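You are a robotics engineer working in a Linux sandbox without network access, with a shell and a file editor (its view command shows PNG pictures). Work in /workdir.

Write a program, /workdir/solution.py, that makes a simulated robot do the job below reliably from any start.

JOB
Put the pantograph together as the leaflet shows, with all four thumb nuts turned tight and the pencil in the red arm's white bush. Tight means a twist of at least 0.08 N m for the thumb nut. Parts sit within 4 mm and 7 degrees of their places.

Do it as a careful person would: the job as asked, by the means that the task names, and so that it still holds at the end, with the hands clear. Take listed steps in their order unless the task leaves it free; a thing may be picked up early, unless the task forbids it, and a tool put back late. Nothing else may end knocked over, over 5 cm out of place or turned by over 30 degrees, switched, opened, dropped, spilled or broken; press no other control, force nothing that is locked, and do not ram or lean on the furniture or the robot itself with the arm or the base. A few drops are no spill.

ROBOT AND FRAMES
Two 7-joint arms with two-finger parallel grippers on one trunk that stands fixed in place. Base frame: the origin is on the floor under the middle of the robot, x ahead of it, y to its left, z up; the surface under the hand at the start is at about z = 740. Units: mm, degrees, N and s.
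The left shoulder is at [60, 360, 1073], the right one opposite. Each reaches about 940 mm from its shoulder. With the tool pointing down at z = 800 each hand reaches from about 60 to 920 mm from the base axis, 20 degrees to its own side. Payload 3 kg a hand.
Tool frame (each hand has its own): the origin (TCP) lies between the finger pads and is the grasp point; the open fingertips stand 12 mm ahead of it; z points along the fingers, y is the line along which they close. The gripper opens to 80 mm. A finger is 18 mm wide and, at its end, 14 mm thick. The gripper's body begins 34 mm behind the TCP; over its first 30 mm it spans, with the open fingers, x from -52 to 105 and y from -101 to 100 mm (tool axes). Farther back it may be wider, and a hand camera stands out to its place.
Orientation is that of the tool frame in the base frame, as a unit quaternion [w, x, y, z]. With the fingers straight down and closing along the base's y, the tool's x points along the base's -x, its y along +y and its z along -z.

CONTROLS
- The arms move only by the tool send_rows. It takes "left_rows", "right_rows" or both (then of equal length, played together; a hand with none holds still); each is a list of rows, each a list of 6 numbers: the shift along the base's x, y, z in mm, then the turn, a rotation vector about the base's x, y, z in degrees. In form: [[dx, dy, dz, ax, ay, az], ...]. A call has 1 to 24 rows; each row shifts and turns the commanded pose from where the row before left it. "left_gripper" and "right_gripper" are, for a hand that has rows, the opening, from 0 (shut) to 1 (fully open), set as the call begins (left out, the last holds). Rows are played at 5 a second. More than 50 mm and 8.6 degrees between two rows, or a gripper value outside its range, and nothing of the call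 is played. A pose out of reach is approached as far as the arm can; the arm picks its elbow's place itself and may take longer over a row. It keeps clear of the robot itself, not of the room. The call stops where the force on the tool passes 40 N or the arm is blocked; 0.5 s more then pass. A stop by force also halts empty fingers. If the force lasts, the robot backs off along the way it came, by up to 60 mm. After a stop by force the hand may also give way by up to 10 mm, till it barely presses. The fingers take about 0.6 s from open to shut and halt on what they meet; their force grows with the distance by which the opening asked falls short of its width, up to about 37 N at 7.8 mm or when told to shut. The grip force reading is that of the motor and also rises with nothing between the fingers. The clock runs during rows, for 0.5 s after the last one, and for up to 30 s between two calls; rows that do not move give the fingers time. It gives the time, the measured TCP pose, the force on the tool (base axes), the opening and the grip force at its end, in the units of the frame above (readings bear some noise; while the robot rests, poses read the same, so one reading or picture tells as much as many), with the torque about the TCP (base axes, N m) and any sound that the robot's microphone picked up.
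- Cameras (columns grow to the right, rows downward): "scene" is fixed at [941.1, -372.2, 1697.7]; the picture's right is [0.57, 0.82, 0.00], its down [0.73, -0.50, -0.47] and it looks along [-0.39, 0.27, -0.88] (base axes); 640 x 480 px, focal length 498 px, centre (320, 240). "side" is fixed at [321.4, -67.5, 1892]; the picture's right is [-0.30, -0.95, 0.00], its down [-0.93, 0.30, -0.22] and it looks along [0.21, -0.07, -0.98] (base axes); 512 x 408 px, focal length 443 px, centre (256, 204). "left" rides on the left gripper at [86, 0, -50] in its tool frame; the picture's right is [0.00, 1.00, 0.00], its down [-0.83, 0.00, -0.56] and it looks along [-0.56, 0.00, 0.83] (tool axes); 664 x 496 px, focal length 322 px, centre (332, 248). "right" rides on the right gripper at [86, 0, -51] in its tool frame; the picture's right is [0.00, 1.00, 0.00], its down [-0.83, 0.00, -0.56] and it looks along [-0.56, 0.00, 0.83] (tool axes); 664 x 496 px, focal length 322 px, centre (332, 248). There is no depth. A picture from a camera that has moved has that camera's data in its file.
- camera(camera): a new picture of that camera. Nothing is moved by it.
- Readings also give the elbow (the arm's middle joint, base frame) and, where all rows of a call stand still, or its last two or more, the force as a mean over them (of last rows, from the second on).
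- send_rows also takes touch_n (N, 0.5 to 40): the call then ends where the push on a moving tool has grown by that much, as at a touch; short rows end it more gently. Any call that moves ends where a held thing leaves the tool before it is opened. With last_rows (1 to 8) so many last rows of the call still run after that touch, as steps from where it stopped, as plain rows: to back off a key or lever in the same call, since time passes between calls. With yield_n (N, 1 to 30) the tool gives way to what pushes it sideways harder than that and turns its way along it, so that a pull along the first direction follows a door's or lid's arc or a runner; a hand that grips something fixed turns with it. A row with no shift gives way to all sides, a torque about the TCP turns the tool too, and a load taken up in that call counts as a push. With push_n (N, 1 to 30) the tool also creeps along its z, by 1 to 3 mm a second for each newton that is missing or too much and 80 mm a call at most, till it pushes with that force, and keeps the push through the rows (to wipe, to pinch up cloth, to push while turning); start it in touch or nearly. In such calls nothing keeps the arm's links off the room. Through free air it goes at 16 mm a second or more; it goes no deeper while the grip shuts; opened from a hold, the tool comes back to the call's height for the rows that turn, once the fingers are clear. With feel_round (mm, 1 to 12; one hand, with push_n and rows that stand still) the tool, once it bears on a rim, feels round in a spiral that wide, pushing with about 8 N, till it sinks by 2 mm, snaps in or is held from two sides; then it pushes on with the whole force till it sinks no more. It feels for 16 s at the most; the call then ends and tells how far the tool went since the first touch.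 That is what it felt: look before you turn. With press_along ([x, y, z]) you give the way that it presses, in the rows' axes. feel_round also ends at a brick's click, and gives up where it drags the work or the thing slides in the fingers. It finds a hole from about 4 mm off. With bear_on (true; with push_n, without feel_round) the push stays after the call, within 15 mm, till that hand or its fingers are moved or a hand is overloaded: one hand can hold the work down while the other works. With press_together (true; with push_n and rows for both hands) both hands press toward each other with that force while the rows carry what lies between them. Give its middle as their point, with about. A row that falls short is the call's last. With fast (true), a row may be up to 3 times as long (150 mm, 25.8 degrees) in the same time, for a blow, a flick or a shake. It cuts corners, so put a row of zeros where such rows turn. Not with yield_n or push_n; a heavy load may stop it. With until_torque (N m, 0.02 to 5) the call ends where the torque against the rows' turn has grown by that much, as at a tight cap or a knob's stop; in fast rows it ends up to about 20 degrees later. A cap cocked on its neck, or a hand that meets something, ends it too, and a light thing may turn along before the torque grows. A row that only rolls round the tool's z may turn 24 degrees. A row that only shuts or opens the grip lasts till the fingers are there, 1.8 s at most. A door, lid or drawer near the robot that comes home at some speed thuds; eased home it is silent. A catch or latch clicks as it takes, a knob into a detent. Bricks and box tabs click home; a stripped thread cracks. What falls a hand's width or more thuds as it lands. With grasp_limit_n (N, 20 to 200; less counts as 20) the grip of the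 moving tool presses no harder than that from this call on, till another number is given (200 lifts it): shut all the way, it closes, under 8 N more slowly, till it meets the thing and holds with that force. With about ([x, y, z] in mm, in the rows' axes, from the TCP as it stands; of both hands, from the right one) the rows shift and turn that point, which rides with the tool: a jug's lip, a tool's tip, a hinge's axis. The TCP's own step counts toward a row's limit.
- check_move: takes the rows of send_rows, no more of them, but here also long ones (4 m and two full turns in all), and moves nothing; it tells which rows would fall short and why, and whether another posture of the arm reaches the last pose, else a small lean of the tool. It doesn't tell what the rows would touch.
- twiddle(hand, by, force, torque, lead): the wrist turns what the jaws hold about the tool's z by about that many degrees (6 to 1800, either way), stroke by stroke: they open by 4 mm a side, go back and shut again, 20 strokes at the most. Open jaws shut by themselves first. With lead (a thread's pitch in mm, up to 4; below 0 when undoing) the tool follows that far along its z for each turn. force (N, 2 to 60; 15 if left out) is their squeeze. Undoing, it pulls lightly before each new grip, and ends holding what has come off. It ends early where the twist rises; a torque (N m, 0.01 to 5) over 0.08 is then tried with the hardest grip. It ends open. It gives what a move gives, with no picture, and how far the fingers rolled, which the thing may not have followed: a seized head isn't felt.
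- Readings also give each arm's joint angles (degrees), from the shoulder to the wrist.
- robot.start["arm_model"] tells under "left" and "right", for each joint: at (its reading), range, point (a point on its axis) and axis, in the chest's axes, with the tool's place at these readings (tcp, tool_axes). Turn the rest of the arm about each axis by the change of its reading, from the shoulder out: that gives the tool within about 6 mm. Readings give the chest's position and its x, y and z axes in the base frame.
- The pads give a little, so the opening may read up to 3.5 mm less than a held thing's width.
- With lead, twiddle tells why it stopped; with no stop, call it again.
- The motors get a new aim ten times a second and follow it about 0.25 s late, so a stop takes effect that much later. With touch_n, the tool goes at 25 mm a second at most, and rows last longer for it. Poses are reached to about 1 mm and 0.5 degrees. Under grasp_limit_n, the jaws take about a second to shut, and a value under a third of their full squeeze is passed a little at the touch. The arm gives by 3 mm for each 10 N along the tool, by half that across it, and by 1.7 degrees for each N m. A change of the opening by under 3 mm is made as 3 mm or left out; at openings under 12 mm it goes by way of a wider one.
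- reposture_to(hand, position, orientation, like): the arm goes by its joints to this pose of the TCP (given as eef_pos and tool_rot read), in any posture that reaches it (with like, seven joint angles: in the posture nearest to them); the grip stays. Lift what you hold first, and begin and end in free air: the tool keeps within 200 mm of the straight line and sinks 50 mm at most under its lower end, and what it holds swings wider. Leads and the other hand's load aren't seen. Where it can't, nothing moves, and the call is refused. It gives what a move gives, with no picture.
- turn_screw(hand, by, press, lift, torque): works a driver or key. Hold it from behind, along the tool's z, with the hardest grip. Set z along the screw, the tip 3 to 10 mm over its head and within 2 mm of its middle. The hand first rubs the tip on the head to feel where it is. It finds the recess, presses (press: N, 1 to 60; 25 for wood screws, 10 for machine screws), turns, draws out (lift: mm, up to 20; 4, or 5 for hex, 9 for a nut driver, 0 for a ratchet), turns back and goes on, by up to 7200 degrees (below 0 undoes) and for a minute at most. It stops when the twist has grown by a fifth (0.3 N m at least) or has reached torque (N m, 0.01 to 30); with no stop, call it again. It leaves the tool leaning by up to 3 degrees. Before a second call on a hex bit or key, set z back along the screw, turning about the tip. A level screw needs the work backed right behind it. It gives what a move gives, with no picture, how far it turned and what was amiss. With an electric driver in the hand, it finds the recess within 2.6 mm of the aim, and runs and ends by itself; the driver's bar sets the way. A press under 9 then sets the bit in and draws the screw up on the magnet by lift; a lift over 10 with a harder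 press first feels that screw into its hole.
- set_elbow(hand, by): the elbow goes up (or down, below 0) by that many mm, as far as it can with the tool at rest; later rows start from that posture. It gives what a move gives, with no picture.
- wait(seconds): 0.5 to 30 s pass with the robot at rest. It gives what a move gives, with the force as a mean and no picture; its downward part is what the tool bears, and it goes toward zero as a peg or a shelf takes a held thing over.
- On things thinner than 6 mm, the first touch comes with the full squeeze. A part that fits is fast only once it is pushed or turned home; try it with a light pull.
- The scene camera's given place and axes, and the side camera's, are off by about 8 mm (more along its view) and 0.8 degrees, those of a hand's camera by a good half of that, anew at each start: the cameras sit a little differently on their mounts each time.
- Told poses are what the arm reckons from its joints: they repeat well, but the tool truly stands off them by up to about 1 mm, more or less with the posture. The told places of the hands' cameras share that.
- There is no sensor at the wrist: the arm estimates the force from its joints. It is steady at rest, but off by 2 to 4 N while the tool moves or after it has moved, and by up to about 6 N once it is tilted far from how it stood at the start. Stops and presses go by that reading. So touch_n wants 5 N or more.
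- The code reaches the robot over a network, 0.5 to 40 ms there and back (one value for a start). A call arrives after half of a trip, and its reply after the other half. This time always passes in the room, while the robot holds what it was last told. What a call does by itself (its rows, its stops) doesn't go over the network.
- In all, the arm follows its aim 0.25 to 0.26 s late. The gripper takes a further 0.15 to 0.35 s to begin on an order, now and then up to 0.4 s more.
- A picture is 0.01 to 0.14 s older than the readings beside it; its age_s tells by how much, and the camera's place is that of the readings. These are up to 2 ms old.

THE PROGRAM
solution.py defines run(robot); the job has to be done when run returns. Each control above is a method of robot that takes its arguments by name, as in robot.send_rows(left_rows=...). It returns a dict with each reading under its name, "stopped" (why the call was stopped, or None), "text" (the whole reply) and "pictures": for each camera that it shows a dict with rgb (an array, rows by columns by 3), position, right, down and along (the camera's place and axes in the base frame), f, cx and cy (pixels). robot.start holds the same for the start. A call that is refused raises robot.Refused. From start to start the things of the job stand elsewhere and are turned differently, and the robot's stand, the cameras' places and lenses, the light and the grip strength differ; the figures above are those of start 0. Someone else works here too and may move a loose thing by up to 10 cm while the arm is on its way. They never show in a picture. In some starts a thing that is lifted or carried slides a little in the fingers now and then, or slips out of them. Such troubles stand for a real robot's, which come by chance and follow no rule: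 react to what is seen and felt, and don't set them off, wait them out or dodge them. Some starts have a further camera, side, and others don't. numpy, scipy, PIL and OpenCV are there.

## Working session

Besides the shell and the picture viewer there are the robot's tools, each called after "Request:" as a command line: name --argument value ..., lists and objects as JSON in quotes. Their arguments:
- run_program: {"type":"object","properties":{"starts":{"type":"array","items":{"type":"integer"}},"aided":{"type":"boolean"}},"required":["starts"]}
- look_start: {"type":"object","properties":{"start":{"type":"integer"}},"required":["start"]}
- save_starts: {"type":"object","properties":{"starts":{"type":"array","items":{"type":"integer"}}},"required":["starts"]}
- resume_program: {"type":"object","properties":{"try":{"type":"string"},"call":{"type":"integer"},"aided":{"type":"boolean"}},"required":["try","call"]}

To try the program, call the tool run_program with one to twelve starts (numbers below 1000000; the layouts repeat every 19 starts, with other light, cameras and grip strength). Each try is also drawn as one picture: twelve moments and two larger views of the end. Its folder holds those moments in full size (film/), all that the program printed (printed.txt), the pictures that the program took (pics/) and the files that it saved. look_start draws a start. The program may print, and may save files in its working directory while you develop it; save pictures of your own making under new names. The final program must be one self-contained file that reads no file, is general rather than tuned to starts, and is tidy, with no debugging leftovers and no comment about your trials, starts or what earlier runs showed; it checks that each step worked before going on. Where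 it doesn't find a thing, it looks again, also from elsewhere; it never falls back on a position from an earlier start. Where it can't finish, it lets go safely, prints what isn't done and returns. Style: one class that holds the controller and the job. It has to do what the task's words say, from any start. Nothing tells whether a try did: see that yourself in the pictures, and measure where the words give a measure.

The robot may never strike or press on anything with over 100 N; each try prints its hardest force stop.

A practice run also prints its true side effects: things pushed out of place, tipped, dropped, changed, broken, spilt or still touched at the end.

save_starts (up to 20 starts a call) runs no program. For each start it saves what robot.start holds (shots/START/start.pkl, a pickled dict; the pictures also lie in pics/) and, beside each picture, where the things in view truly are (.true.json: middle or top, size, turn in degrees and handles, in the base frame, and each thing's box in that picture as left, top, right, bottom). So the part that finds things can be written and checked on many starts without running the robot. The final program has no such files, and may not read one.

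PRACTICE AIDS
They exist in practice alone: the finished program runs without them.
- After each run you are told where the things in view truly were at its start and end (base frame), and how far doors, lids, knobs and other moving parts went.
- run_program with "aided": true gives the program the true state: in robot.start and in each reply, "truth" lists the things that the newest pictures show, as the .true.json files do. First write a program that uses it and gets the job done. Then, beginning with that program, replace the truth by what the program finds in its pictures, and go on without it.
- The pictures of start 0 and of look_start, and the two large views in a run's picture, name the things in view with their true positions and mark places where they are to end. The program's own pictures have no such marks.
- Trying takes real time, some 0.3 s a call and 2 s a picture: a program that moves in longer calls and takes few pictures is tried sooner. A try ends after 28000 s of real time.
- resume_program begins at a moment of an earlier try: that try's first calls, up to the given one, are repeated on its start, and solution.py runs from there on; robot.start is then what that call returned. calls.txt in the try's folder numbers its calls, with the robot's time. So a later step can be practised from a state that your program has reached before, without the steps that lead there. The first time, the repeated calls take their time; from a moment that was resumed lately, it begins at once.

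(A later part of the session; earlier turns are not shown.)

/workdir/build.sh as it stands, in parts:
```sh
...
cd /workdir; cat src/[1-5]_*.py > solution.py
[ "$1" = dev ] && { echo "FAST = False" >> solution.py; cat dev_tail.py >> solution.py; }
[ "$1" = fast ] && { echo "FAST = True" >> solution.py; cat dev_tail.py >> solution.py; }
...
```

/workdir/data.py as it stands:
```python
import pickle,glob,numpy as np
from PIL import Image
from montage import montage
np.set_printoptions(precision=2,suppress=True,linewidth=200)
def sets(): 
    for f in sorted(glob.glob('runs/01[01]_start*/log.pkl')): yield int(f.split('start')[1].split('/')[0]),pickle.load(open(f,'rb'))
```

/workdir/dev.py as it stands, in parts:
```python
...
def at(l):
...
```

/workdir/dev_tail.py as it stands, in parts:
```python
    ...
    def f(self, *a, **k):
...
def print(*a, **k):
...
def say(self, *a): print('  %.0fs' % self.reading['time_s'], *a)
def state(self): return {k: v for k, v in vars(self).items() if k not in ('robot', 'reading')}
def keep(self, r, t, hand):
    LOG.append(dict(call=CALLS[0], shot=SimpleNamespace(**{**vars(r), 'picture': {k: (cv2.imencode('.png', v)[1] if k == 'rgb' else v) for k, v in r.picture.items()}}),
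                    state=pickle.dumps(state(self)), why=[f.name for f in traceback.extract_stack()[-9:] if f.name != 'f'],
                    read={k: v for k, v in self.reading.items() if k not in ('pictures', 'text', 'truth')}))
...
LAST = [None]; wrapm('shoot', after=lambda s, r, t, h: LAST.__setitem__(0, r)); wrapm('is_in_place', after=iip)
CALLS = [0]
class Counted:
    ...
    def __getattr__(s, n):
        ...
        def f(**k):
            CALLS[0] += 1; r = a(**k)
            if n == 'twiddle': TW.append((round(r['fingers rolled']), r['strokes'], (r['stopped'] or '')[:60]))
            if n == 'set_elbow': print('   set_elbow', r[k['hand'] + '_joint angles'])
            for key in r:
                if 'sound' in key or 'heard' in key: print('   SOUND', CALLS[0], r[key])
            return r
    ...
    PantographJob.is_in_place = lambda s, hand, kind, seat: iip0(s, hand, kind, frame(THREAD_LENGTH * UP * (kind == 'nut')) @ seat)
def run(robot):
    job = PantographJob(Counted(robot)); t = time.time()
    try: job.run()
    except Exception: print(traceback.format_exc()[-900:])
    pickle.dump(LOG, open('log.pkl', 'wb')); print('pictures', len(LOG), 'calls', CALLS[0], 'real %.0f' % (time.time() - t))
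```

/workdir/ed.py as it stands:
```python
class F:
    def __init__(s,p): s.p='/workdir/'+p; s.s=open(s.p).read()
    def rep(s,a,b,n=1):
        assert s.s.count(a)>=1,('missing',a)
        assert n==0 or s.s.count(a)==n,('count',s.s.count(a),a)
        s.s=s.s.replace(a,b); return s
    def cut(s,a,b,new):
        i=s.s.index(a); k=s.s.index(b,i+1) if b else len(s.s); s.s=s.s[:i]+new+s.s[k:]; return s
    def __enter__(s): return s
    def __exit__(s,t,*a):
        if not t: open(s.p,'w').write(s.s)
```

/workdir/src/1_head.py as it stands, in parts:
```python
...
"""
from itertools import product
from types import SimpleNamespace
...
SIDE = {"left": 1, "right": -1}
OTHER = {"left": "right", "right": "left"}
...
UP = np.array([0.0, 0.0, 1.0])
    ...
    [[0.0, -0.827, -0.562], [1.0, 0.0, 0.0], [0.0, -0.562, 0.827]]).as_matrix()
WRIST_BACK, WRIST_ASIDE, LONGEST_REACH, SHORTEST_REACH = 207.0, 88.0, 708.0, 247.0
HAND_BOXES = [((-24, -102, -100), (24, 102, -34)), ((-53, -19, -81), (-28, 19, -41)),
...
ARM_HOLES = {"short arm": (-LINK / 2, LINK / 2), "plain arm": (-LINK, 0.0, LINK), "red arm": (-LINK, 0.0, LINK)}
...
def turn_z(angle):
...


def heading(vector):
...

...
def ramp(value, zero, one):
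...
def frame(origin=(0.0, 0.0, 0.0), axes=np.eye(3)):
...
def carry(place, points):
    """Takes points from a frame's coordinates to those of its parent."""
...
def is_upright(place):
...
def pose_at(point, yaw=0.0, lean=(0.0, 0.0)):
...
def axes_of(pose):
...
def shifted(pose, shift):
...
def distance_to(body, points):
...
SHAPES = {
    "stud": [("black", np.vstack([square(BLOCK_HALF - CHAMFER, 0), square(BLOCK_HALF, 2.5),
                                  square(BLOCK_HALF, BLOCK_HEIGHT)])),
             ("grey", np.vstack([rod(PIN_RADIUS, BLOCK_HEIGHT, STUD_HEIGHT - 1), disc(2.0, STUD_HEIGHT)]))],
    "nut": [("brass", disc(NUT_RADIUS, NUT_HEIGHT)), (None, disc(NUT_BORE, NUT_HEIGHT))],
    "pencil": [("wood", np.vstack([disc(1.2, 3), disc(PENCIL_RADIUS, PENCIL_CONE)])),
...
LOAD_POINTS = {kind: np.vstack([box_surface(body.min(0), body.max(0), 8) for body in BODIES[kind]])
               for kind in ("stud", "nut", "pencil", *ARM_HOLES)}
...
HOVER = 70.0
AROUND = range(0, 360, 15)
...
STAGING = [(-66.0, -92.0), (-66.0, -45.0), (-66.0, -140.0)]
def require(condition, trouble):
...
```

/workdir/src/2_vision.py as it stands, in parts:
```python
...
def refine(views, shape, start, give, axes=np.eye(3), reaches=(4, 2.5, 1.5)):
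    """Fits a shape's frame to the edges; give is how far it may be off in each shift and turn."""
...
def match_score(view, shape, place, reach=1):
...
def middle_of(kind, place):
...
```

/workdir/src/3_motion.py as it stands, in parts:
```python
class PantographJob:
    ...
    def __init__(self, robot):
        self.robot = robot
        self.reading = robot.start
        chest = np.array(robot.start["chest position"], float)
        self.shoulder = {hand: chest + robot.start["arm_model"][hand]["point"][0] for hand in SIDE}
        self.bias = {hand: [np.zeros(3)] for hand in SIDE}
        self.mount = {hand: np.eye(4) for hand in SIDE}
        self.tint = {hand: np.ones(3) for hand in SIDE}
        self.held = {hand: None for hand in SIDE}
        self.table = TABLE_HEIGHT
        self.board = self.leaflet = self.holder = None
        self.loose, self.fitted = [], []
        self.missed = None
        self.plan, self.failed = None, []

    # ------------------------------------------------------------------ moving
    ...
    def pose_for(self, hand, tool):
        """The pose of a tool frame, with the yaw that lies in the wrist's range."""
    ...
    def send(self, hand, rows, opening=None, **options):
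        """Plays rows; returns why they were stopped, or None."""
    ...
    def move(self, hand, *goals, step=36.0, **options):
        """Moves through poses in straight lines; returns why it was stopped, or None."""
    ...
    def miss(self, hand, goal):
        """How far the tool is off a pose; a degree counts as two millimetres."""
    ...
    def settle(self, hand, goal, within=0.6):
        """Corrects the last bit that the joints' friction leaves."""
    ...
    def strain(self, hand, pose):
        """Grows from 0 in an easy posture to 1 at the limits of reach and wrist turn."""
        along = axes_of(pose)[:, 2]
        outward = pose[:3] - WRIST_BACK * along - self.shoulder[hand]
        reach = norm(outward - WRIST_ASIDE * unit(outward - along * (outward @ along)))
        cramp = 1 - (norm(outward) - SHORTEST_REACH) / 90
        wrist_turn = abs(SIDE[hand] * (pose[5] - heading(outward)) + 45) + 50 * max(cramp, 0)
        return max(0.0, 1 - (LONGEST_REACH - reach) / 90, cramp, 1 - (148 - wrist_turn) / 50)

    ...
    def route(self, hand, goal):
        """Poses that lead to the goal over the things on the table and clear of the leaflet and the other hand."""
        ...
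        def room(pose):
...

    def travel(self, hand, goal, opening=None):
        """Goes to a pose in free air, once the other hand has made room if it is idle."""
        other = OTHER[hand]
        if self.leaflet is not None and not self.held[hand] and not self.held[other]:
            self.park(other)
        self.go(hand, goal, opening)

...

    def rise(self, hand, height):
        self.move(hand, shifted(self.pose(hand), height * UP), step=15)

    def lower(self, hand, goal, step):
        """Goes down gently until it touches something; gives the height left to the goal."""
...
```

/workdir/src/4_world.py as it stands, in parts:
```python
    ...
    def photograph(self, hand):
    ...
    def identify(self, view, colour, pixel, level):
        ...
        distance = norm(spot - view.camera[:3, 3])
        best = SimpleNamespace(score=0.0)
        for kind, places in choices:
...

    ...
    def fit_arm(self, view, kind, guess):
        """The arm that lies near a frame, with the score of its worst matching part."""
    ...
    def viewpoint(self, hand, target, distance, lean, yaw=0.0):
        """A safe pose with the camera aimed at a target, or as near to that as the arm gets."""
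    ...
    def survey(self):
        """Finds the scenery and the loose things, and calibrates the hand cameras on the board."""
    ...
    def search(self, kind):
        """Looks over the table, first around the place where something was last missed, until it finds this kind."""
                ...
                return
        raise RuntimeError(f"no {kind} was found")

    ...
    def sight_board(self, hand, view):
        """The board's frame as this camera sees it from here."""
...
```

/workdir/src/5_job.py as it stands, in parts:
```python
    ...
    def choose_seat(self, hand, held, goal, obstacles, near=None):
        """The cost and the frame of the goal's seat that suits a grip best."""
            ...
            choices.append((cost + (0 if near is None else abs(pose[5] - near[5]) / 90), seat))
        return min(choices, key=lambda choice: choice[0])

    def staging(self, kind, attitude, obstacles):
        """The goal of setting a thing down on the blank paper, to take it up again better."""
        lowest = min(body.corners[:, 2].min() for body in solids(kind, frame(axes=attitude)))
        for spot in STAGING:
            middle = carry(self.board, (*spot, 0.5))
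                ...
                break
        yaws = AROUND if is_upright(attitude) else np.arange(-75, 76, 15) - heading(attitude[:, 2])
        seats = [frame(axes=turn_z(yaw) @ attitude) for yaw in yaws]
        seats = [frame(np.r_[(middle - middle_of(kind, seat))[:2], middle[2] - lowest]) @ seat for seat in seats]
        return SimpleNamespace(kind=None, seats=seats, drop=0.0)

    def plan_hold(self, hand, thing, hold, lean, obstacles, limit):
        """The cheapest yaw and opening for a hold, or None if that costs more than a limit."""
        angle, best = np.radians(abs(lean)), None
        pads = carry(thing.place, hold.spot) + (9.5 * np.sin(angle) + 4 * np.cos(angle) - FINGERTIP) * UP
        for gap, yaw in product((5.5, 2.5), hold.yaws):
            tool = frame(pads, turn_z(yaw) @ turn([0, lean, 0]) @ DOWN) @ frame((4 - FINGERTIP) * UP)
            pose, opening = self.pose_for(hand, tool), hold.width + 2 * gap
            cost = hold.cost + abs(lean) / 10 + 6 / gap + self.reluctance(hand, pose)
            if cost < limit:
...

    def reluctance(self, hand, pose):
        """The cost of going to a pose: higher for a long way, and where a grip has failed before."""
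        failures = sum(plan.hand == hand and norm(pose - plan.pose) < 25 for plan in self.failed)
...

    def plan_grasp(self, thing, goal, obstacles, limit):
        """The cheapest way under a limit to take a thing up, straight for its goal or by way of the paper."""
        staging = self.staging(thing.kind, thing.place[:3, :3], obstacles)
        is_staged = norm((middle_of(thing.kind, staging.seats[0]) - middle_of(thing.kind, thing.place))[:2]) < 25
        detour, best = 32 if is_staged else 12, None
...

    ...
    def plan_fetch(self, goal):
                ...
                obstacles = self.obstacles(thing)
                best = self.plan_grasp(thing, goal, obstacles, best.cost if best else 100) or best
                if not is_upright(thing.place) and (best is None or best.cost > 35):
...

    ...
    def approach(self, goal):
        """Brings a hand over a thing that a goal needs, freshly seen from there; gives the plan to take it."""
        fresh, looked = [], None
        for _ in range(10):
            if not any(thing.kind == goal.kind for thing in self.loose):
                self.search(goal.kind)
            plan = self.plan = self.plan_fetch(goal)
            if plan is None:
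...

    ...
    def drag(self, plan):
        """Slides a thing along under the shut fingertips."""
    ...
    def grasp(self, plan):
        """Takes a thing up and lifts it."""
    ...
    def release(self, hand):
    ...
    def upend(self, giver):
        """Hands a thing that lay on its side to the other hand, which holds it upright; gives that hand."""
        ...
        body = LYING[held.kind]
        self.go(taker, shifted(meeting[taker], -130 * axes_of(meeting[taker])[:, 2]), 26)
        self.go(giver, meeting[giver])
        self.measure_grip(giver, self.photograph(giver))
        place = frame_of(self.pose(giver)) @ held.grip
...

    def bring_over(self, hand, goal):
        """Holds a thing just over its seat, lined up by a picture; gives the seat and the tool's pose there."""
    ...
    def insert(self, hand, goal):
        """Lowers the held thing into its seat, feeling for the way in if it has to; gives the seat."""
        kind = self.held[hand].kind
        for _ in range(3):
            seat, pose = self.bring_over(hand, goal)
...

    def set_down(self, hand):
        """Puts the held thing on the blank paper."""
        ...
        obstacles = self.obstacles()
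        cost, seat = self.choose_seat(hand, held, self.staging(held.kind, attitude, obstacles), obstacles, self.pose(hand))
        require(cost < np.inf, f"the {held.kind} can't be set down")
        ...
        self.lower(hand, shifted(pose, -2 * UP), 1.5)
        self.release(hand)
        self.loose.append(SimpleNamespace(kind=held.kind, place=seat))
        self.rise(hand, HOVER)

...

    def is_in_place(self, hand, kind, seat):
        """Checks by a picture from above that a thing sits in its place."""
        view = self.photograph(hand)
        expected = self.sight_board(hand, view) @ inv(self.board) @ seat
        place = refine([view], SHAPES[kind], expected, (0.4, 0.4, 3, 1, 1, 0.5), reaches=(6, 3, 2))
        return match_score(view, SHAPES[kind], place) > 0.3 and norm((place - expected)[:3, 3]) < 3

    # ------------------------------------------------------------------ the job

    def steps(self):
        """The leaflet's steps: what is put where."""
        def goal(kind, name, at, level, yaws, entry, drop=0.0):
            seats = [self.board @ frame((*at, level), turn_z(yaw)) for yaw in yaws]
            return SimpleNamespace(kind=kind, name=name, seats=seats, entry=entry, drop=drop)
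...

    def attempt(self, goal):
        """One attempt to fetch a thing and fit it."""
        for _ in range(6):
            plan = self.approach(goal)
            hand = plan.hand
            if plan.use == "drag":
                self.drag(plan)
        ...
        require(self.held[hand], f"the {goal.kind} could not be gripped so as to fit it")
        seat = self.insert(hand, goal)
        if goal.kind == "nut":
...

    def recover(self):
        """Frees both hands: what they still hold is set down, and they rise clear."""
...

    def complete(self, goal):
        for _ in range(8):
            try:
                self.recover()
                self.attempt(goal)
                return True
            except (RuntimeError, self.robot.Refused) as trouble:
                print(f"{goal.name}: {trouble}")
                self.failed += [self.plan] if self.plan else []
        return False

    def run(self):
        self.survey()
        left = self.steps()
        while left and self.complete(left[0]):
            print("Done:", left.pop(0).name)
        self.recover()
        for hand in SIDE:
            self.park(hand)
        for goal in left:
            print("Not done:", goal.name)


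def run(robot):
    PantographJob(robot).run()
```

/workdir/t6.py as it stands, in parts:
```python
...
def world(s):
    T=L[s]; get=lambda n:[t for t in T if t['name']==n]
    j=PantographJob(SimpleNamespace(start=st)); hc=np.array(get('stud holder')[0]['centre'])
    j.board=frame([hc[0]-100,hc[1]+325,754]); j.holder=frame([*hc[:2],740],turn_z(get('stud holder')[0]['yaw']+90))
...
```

```bash
cd /workdir && cp -r src src_v2 && python - <<'E'
from ed import F
with F('src/1_head.py') as f:
    f.rep('from itertools import product','from contextlib import suppress\nfrom itertools import product')
    f.rep('207.0, 88.0, 708.0, 247.0','207.0, 88.0, 708.0, 308.0\nEASY_POSTURE = [-35.0, 0.0, 0.0, 135.0, 0.0, 45.0, -35.0]')
with F('src/3_motion.py') as f:
    f.rep('''        cramp = 1 - (norm(outward) - SHORTEST_REACH) / 90
        wrist_turn = abs(SIDE[hand] * (pose[5] - heading(outward)) + 45) + 50 * max(cramp, 0)
''','''        cramp = 1 - (norm(outward) - SHORTEST_REACH) / 60
        wrist_turn = abs(SIDE[hand] * (pose[5] - heading(outward)) + 45) + 20 * max(cramp, 0)
''')
    f.rep('''        self.plan, self.failed = None, []
''','''        self.plan, self.failed, self.looks, self.patience = None, [], 1, 0
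''')
    f.cut('''    def travel(self''','''    def rise(''','''    def elbow_swing(self, hand):
        return abs(self.reading[hand + "_joint angles"][2])

    def travel(self, hand, goal, opening=None):
        """Takes an empty hand to a pose in free air, once the other hand has made room."""
        if self.leaflet is not None:
            self.park(OTHER[hand])
            if self.elbow_swing(hand) > 70:
                self.park(hand)
        self.go(hand, goal, opening)

    def go(self, hand, goal, opening=None):
        require(not self.move(hand, *self.route(hand, goal), opening=opening), f"the {hand} hand was stopped on its way")
        if 35 < self.elbow_swing(hand) < 90 and self.strain(hand, goal) < 0.7:
            self.reading = self.robot.set_elbow(hand=hand, by=200)
        require(self.settle(hand, goal, within=2.0), f"the {hand} hand did not get to its goal")

    def park(self, hand):
        """Takes a hand aside, and there untwists its arm if the shoulder has turned over."""
        parked = pose_at([450, SIDE[hand] * 620, self.table + 220])
        if self.miss(hand, parked) > 10:
            self.go(hand, parked)
        if self.elbow_swing(hand) > 50:
            with suppress(self.robot.Refused):
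                self.reading = self.robot.reposture_to(hand=hand, position=self.reading[hand + "_eef_pos"],
                                                       orientation=self.reading[hand + "_tool_rot"], like=EASY_POSTURE)

''')
with F('src/4_world.py') as f:
    f.rep('best = SimpleNamespace(score=0.0)','best = SimpleNamespace(kind="nut", place=None, score=0.0)')
    f.rep('''        raise RuntimeError(f"no {kind} was found")''','''        self.patience -= 3
        raise RuntimeError(f"no {kind} was found")''')
with F('src/5_job.py') as f:
    f.rep('''        return min(choices, key=lambda choice: choice[0])''','''        return min(choices, key=lambda choice: choice[0], default=(np.inf, None))''')
    f.cut('''        for spot in STAGING:''','''    def plan_hold''','''        yaws = AROUND if is_upright(attitude) else np.arange(-75, 76, 15) - heading(attitude[:, 2])
        turned = [frame(axes=turn_z(yaw) @ attitude) for yaw in yaws]
        for spot in STAGING:
            middle = carry(self.board, (*spot, 0.5))
            near = [body for body in obstacles if norm(body.half) < 150 and distance_to(body, middle[None])[0] < 150]
            seats = [frame(np.r_[(middle - middle_of(kind, seat))[:2], middle[2] - lowest]) @ seat for seat in turned]
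            seats = [seat for seat in seats
                     if all(distance_to(body, carry(seat, LOAD_POINTS[kind])).min() > 18 for body in near)]
            if seats:
                break
        return SimpleNamespace(kind=None, seats=seats, drop=0.0, middle=middle)

''')
    f.rep('''is_staged = norm((middle_of(thing.kind, staging.seats[0]) - middle_of(thing.kind, thing.place))[:2]) < 25''',
          '''is_staged = norm((staging.middle - middle_of(thing.kind, thing.place))[:2]) < 25''')
    f.cut('''        """The cost of going to a pose: higher''','''    def plan_grasp''','''        """The cost of going to a pose: higher for a change of mind, and where a grip has failed before."""
        failures = sum(ramp(norm(pose - plan.pose), 40, 10) for plan in self.failed if plan.hand == hand)
        way = min(self.miss(hand, shifted(pose, HOVER * UP)) / 40, 1.5)
        return way * max(1, self.looks - 1) ** 2 + abs(pose[5]) / 300 + 8 * failures

''')
    f.rep('''        for _ in range(10):
            if not any(thing.kind == goal.kind for thing in self.loose):
                self.search(goal.kind)
''','''        for self.looks in range(8):
            if not any(thing.kind == goal.kind for thing in self.loose):
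                self.search(goal.kind)
''')
    f.rep('best.cost if best else 100','best.cost if best else 150',2)
    f.rep('''        self.go(taker, shifted(meeting[taker], -130 * axes_of(meeting[taker])[:, 2]), 26)
        self.go(giver, meeting[giver])
''','''        self.park(taker)
        self.go(giver, meeting[giver])
        self.go(taker, shifted(meeting[taker], -130 * axes_of(meeting[taker])[:, 2]), 26)
''')
    f.cut('''        kind = self.held[hand].kind
        for _ in range(3):''','''    def set_down''','''        kind, seated = self.held[hand].kind, goal.drop + min(goal.entry / 2, 4)
        for spiral in (4, 5, 6):
            seat, pose = self.bring_over(hand, goal)
            above, bottom = shifted(pose, (goal.entry + 3) * UP), shifted(pose, (goal.drop or -2.5) * UP)
            self.move(hand, above, step=6)
            self.settle(hand, above, within=0.4)
            self.lower(hand, bottom, 1.3)
            if self.pose(hand)[2] - pose[2] > seated:
                self.send(hand, np.zeros((3, 6)), push_n=8, feel_round=spiral)
                self.lower(hand, np.r_[self.pose(hand)[:2], bottom[2], pose[3:]], 1.3)
            if self.pose(hand)[2] - pose[2] < seated:
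                return seat
            self.rise(hand, pose[2] + goal.entry + 14 - self.pose(hand)[2])
        raise RuntimeError(f"the {kind} did not go into its place")

''')
    f.cut('''        cost, seat = self.choose_seat(hand, held, self.staging(held.kind''','''        self.release(hand)
        self.loose.append''','''        staging = self.staging(held.kind, attitude, obstacles)
        for staging.drop in (0, 3, 6, 10):
            cost, seat = self.choose_seat(hand, held, staging, obstacles, self.pose(hand))
            if cost < np.inf:
                break
        require(cost < np.inf, f"the {held.kind} can't be set down")
        pose = self.pose_for(hand, seat @ inv(held.grip))
        self.go(hand, shifted(pose, 25 * UP))
        self.lower(hand, shifted(pose, (staging.drop or -2) * UP), 1.5)
''')
    f.cut('''    def is_in_place(''','''    # ------------------------------------------------------------------ the job''','''    def is_in_place(self, hand, kind, seat):
        """Checks by pictures from above that a thing sits in its place."""
        for yaw in (None, -40, 40):
            if yaw:
                self.go(hand, self.viewpoint(hand, seat[:3, 3], 170, 10, yaw))
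            view = self.photograph(hand)
            expected = self.sight_board(hand, view) @ inv(self.board) @ seat
            place = refine([view], SHAPES[kind], expected, (0.4, 0.4, 3, 1, 1, 0.5), reaches=(6, 3, 2))
            if match_score(view, SHAPES[kind], place) > 0.23 and norm((place - expected)[:3, 3]) < 4:
                return True
        return False

''')
    f.rep('''            plan = self.approach(goal)
            hand = plan.hand
''','''            plan = self.approach(goal)
''')
    f.cut('''        for _ in range(6):
            plan = self.approach(goal)''','''        seat = self.insert(hand, goal)''','''        hand = self.fetch(goal)
''')
    f.rep('''    def attempt(self, goal):''','''    def fetch(self, goal):
        """Gets a thing that a goal needs into a hand, gripped so that it can be fitted; gives that hand."""
        for _ in range(6):
            plan = self.approach(goal)
            if plan.use == "drag":
                self.drag(plan)
                continue
            self.grasp(plan)
            hand = self.upend(plan.hand) if plan.use == "upend" else plan.hand
            if plan.use == "fit" or (plan.use == "upend" and goal.kind == "pencil"):
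                return hand
            self.set_down(hand)
        raise RuntimeError(f"the {goal.kind} could not be gripped so as to fit it")

    def attempt(self, goal):''')
    f.cut('''    def complete(self, goal):''','''def run(robot):''','''    def complete(self, goal):
        """Works at a goal until it is reached or the patience is used up; tells which."""
        self.patience = 8
        while self.patience > 0:
            self.patience -= 1
            try:
                self.recover()
                self.attempt(goal)
                return True
            except self.troubles as trouble:
                print(f"{goal.name}: {trouble}")
                self.failed += [self.plan] if self.plan else []
        return False

    def finish(self):
        """Leaves both hands empty and out of the way."""
        with suppress(*self.troubles):
            self.recover()
        for hand in SIDE:
            with suppress(*self.troubles):
                if self.held[hand]:
                    self.lower(hand, np.r_[self.pose(hand)[:2], self.table, self.pose(hand)[3:]], 3)
                    self.release(hand)
                    self.rise(hand, HOVER)
                self.park(hand)

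    def run(self):
        try:
            self.survey()
        except self.troubles as trouble:
            print("Nothing is done:", trouble)
            return
        left = self.steps()
        while left and self.complete(left[0]):
            print("Done:", left.pop(0).name)
        self.finish()
        for goal in left:
            print("Not done:", goal.name)


''')
with F('src/3_motion.py') as f:
    f.rep('''        self.reading = robot.start
''','''        self.reading = robot.start
        self.troubles = (RuntimeError, robot.Refused)
''')
with F('dev.py') as f:
    f.rep('SimpleNamespace(start=','SimpleNamespace(Refused=KeyError,start=',2)
with F('t6.py') as f:
    f.rep('SimpleNamespace(start=','SimpleNamespace(Refused=KeyError,start=')
with F('dev_tail.py') as f:
    f.rep("if k not in ('robot', 'reading')}","if k not in ('robot', 'reading', 'troubles')}")
    f.rep("state=pickle.dumps(state(self)),","state=pickle.dumps(state(self)), truth=TRUTH[0],")
    f.rep("CALLS = [0]","CALLS = [0]; TRUTH = [None]")
    f.rep("            if n == 'set_elbow'","            if n == 'camera': TRUTH[0] = r.get('truth')\n            if n == 'reposture_to': print('REPOSTURE', r[k['hand'] + '_joint angles'], r['stopped'])\n            if n == 'set_elbow'")
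E
python t6.py
```

```text
0 Rf6 Rf6 Lf6 Rf7 Lf5 Lf4 Lf7 Lf4 Rf5 Rf5 Rf5 Rf5 Dr55(70)Rm^15:27w60Ru6 t8
1 Lf6 Lf6 Rf6 Rf6 Lf5 Lf5 Lf8 Lf4 Lf5 Lf5 Lf5 Lf6 Ru7 t7
2 Lf6 Rm16w6Lf6 Rf9 Rm^28:19w6Lf6 Lf5 Lf4 Lf7 Lf4 Lf6 Lf5 Rf6 Rf6 Rm24w8Lu6 t8
3 Rf6 Rf6 Lf6 Lf7 Lf5 Lf4 Lf8 Lf4 Lf5 Rf5 Lf5 Lf7 Rm^28:24w16Lu6 t7
4 Rf6 Rf6 Rf6 Lf8 Lf5 Lf4 Lf7 Lf4 Rf6 Lf5 Rf5 Rm^15:20w25Rf5 Rm24w8Lu6 t7
5 Rf6 Rf6 Rf6 Lf6 Lf5 Lf4 Lf7 Lf4 Rf5 Lf5 Lf5 Lf9 Dr46(45)Rm26w60Lu6 t10
6 Rf8 Rf7 Rf6 Rm^28:19w6Lf6 Lf5 Lf4 Lf9 Lf4 Rf7 Lf6 Rf5 Rf5 Rm24w8Lu6 t8
7 Lf6 Lf6 Rf6 Rf6 Lf5 Lf4 Lf7 Lf4 Lf5 Lf5 Rf5 Rf6 Ru6 t8
8 Lf7 Rm16w16Lf5 Rf6 Rm24w6Lu6Lf5 Lf5 Lf4 Lf8 Lf4 Lf8 Rm18w25Lf5 Rf9 Rm^42:26w25Lf5 Rm24w8Lu6 t9
9 Lf6 Rf6 Rf6 Rf10 Lf5 Lf5 Lf8 Lf4 Rf7 Rf6 Rf5 Rf5 Ru7 t6
10 Lf6 Lf6 Rf8 Rm^15:19w6Rf6 Lf5 Lf4 Lf8 Lf5 Lf7 Lf5 Rf5 Rf5 Ru6 t6
11 Lf6 Lf6 Rf6 Lf10 Lf5 Lf5 Lf8 Lf6 Lf5 Lf5 Rf5 Rf5 Rm26w60Lu6 t8
12 Lf6 Lf6 Rf6 Lf6 Lf5 Lf5 Lf8 Lf4 Lf5 Lf5 Rf5 Rf9 Ru7 t6
13 Rf6 Rf6 Rf6 Rf6 Lf5 Lf4 Lf8 Lf4 Rf5 Rf5 Rf5 Rf5 Ru7 t5
14 Rf9 Rf8 Rf6 Rf6 Lf5 Lf4 Lf8 Lf4 Lf5 Rf8 Rf5 Rf7 Ru8 t6
15 Rf6 Rf6 Rf6 Rf6 Lf5 Lf5 Lf8 Lf4 Rf7 Lf8 Rm^15:20w25Rf5 Rm^28:21w25Rf5 Lu6 t10
16 Lf6 Rf10 Rf8 Rm^15:17w6Lf6 Lf5 Lf4 Lf7 Lf4 Lf5 Lf5 Rf5 Rf5 Lu6 t7
17 Lf6 Rf7 Lf8 Rf9 Lf5 Lf4 Lf8 Lf4 Lf5 Lf5 Lf5 Lf5 Lu6 t7
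18 Lf6 Lf6 Rf5 Rf6 Lf5 Lf4 Lf8 Lf4 Lf5 Lf5 Rf5 Rf5 Ru6 t6
```

```bash
cd /workdir && cat > t15.py <<'E'
from dev import *
S=pickle.load(open('set_inspect.pkl','rb')); R={}
for l in S:
    j,s,v=at(l); t=j.plan.thing
    if t.kind in ARM_HOLES:
        a=j.fit_arm(v,t.kind,t.place); R.setdefault(t.kind,[]).append((round(a.score,2),round(match_score(v,SHAPES[t.kind],a.place),2),round(a.place[2,3]-j.table,1),l['run'][-2:]))
for k in R: print(k,sorted(R[k]))
E
python t15.py; cat t5.py
```

```text
from dev import *
S=dict(sets()); SC=pickle.load(open('scen.pkl','rb')); ims=[]; lab=[]; R=[]
for s,D in S.items():
    j=job_of(s,D); j.leaflet,j.holder=SC[s]; T=[t for t in D['things'] if 'arm' in NAME.get(t['name'],'')]; tt=0;n=0
    for i,l in enumerate(D['log']):
        if l['tag']=='board' or l['hand']=='right' or i in(1,8,9): continue
        v=j.develop(l['shot']); t0=time.time(); F=j.arms(v); tt+=time.time()-t0; n+=1; o=[]
        for f in F:
            c=carry(f.place,[0,0,3.5]); d=[norm((c-t['centre'])[:2]) if NAME[t['name']]==f.kind else 99 for t in T]; k=int(np.argmin(d)); t=T[k]
            sp=shown_part(v,SHAPES[f.kind],f.place)
            R.append((f.kind,d[k]<5,l['tag'],d[k],abs(wrap(heading(f.place[:3,0])-t['yaw'],180)),f.score,sp,f.place[2,3]))
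            if f.score>.45: o.append('%s%s%.2f/%.1f'%(f.kind[0],'+' if d[k]<5 else '-',f.score,sp))
        if s in (27,): print(s,i,' '.join(o))
print(tt/n)
for k in ARM_HOLES:
    for tag in('survey','close'):
      for ok in (True,False):
        a=np.array([r[3:] for r in R if r[0]==k and r[1]==ok and r[2]==tag and r[6]>(.93 if tag=='survey' else .6)]); 
        if len(a): print(k,tag,ok,len(a),'d',np.percentile(a[:,0],[50,100]),'yaw',np.percentile(a[:,1],[50,100]),'score',np.percentile(a[:,2],[0,5,50,95,100]),'z',np.percentile(a[:,4],[5,50,95]))Traceback (most recent call last):
  File "/workdir/t15.py", line 4, in <module>
    j,s,v=at(l); t=j.plan.thing
                   ^^^^^^^^^^^^
AttributeError: 'NoneType' object has no attribute 'thing'
```

```bash
cd /workdir && sed -i 's/j,s,v=at(l); t=j.plan.thing/j,s,v=at(l)\n    if j.plan is None: continue\n    t=j.plan.thing/' t15.py && python t15.py; python t5.py 2>&1 | tail -14
```

```text
plain arm [(0.81, 0.81, np.float64(17.2), '45'), (0.9, 0.9, np.float64(16.0), '49'), (0.91, 0.91, np.float64(15.3), '42'), (0.91, 0.91, np.float64(16.0), '44'), (0.92, 0.92, np.float64(15.3), '43'), (0.92, 0.92, np.float64(15.8), '54'), (0.94, 0.94, np.float64(15.5), '55'), (0.94, 0.94, np.float64(15.7), '48'), (0.95, 0.95, np.float64(15.6), '46')]
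short arm [(0.85, 0.95, np.float64(14.3), '43'), (0.86, 0.86, np.float64(16.3), '45'), (0.87, 0.87, np.float64(15.5), '45'), (0.89, 0.89, np.float64(14.5), '54'), (0.92, 0.92, np.float64(14.7), '42'), (0.93, 0.93, np.float64(14.7), '42'), (0.94, 0.94, np.float64(14.3), '43'), (0.94, 0.94, np.float64(15.1), '44'), (0.94, 0.94, np.float64(15.2), '44'), (0.95, 0.95, np.float64(14.7), '46'), (0.95, 0.95, np.float64(14.8), '48'), (0.95, 0.95, np.float64(14.9), '49'), (0.95, 0.95, np.float64(15.0), '49'), (0.95, 0.95, np.float64(15.3), '54'), (0.96, 0.96, np.float64(14.8), '55'), (0.96, 0.96, np.float64(14.9), '46'), (0.96, 0.96, np.float64(15.0), '55')]
red arm [(0.86, 0.86, np.float64(15.7), '54'), (0.86, 0.86, np.float64(15.8), '44'), (0.86, 0.86, np.float64(16.7), '45'), (0.87, 0.87, np.float64(15.5), '55'), (0.87, 0.87, np.float64(15.7), '49'), (0.89, 0.89, np.float64(15.2), '42'), (0.89, 0.89, np.float64(15.4), '46'), (0.9, 0.9, np.float64(15.0), '43')]
27 0 
27 2 p+0.88/1.0 s+0.86/1.0 r+0.84/1.0 s+0.84/1.0
27 10 s+0.91/1.0 s+0.78/1.0
27 11 s+0.91/1.0 s+0.89/1.0
27 12 s+0.94/1.0 s+0.91/1.0
2.0844077587127687
short arm survey True 29 d [0.92 2.46] yaw [0.3  0.68] score [0.67 0.74 0.85 0.91 0.91] z [754.09 754.82 755.24]
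short arm survey False 1 d [67.77 67.77] yaw [0.41 0.41] score [0.83 0.83 0.83 0.83 0.83] z [755.42 755.42 755.42]
short arm close True 70 d [1.05 2.59] yaw [0.33 0.58] score [0.73 0.77 0.9  0.95 0.96] z [754.06 754.8  755.31]
plain arm survey True 12 d [1.11 1.79] yaw [0.29 0.53] score [0.76 0.78 0.89 0.92 0.93] z [754.48 754.97 755.49]
red arm survey True 13 d [1.14 1.58] yaw [0.34 0.58] score [0.81 0.83 0.87 0.91 0.91] z [754.45 755.1  755.3 ]
```

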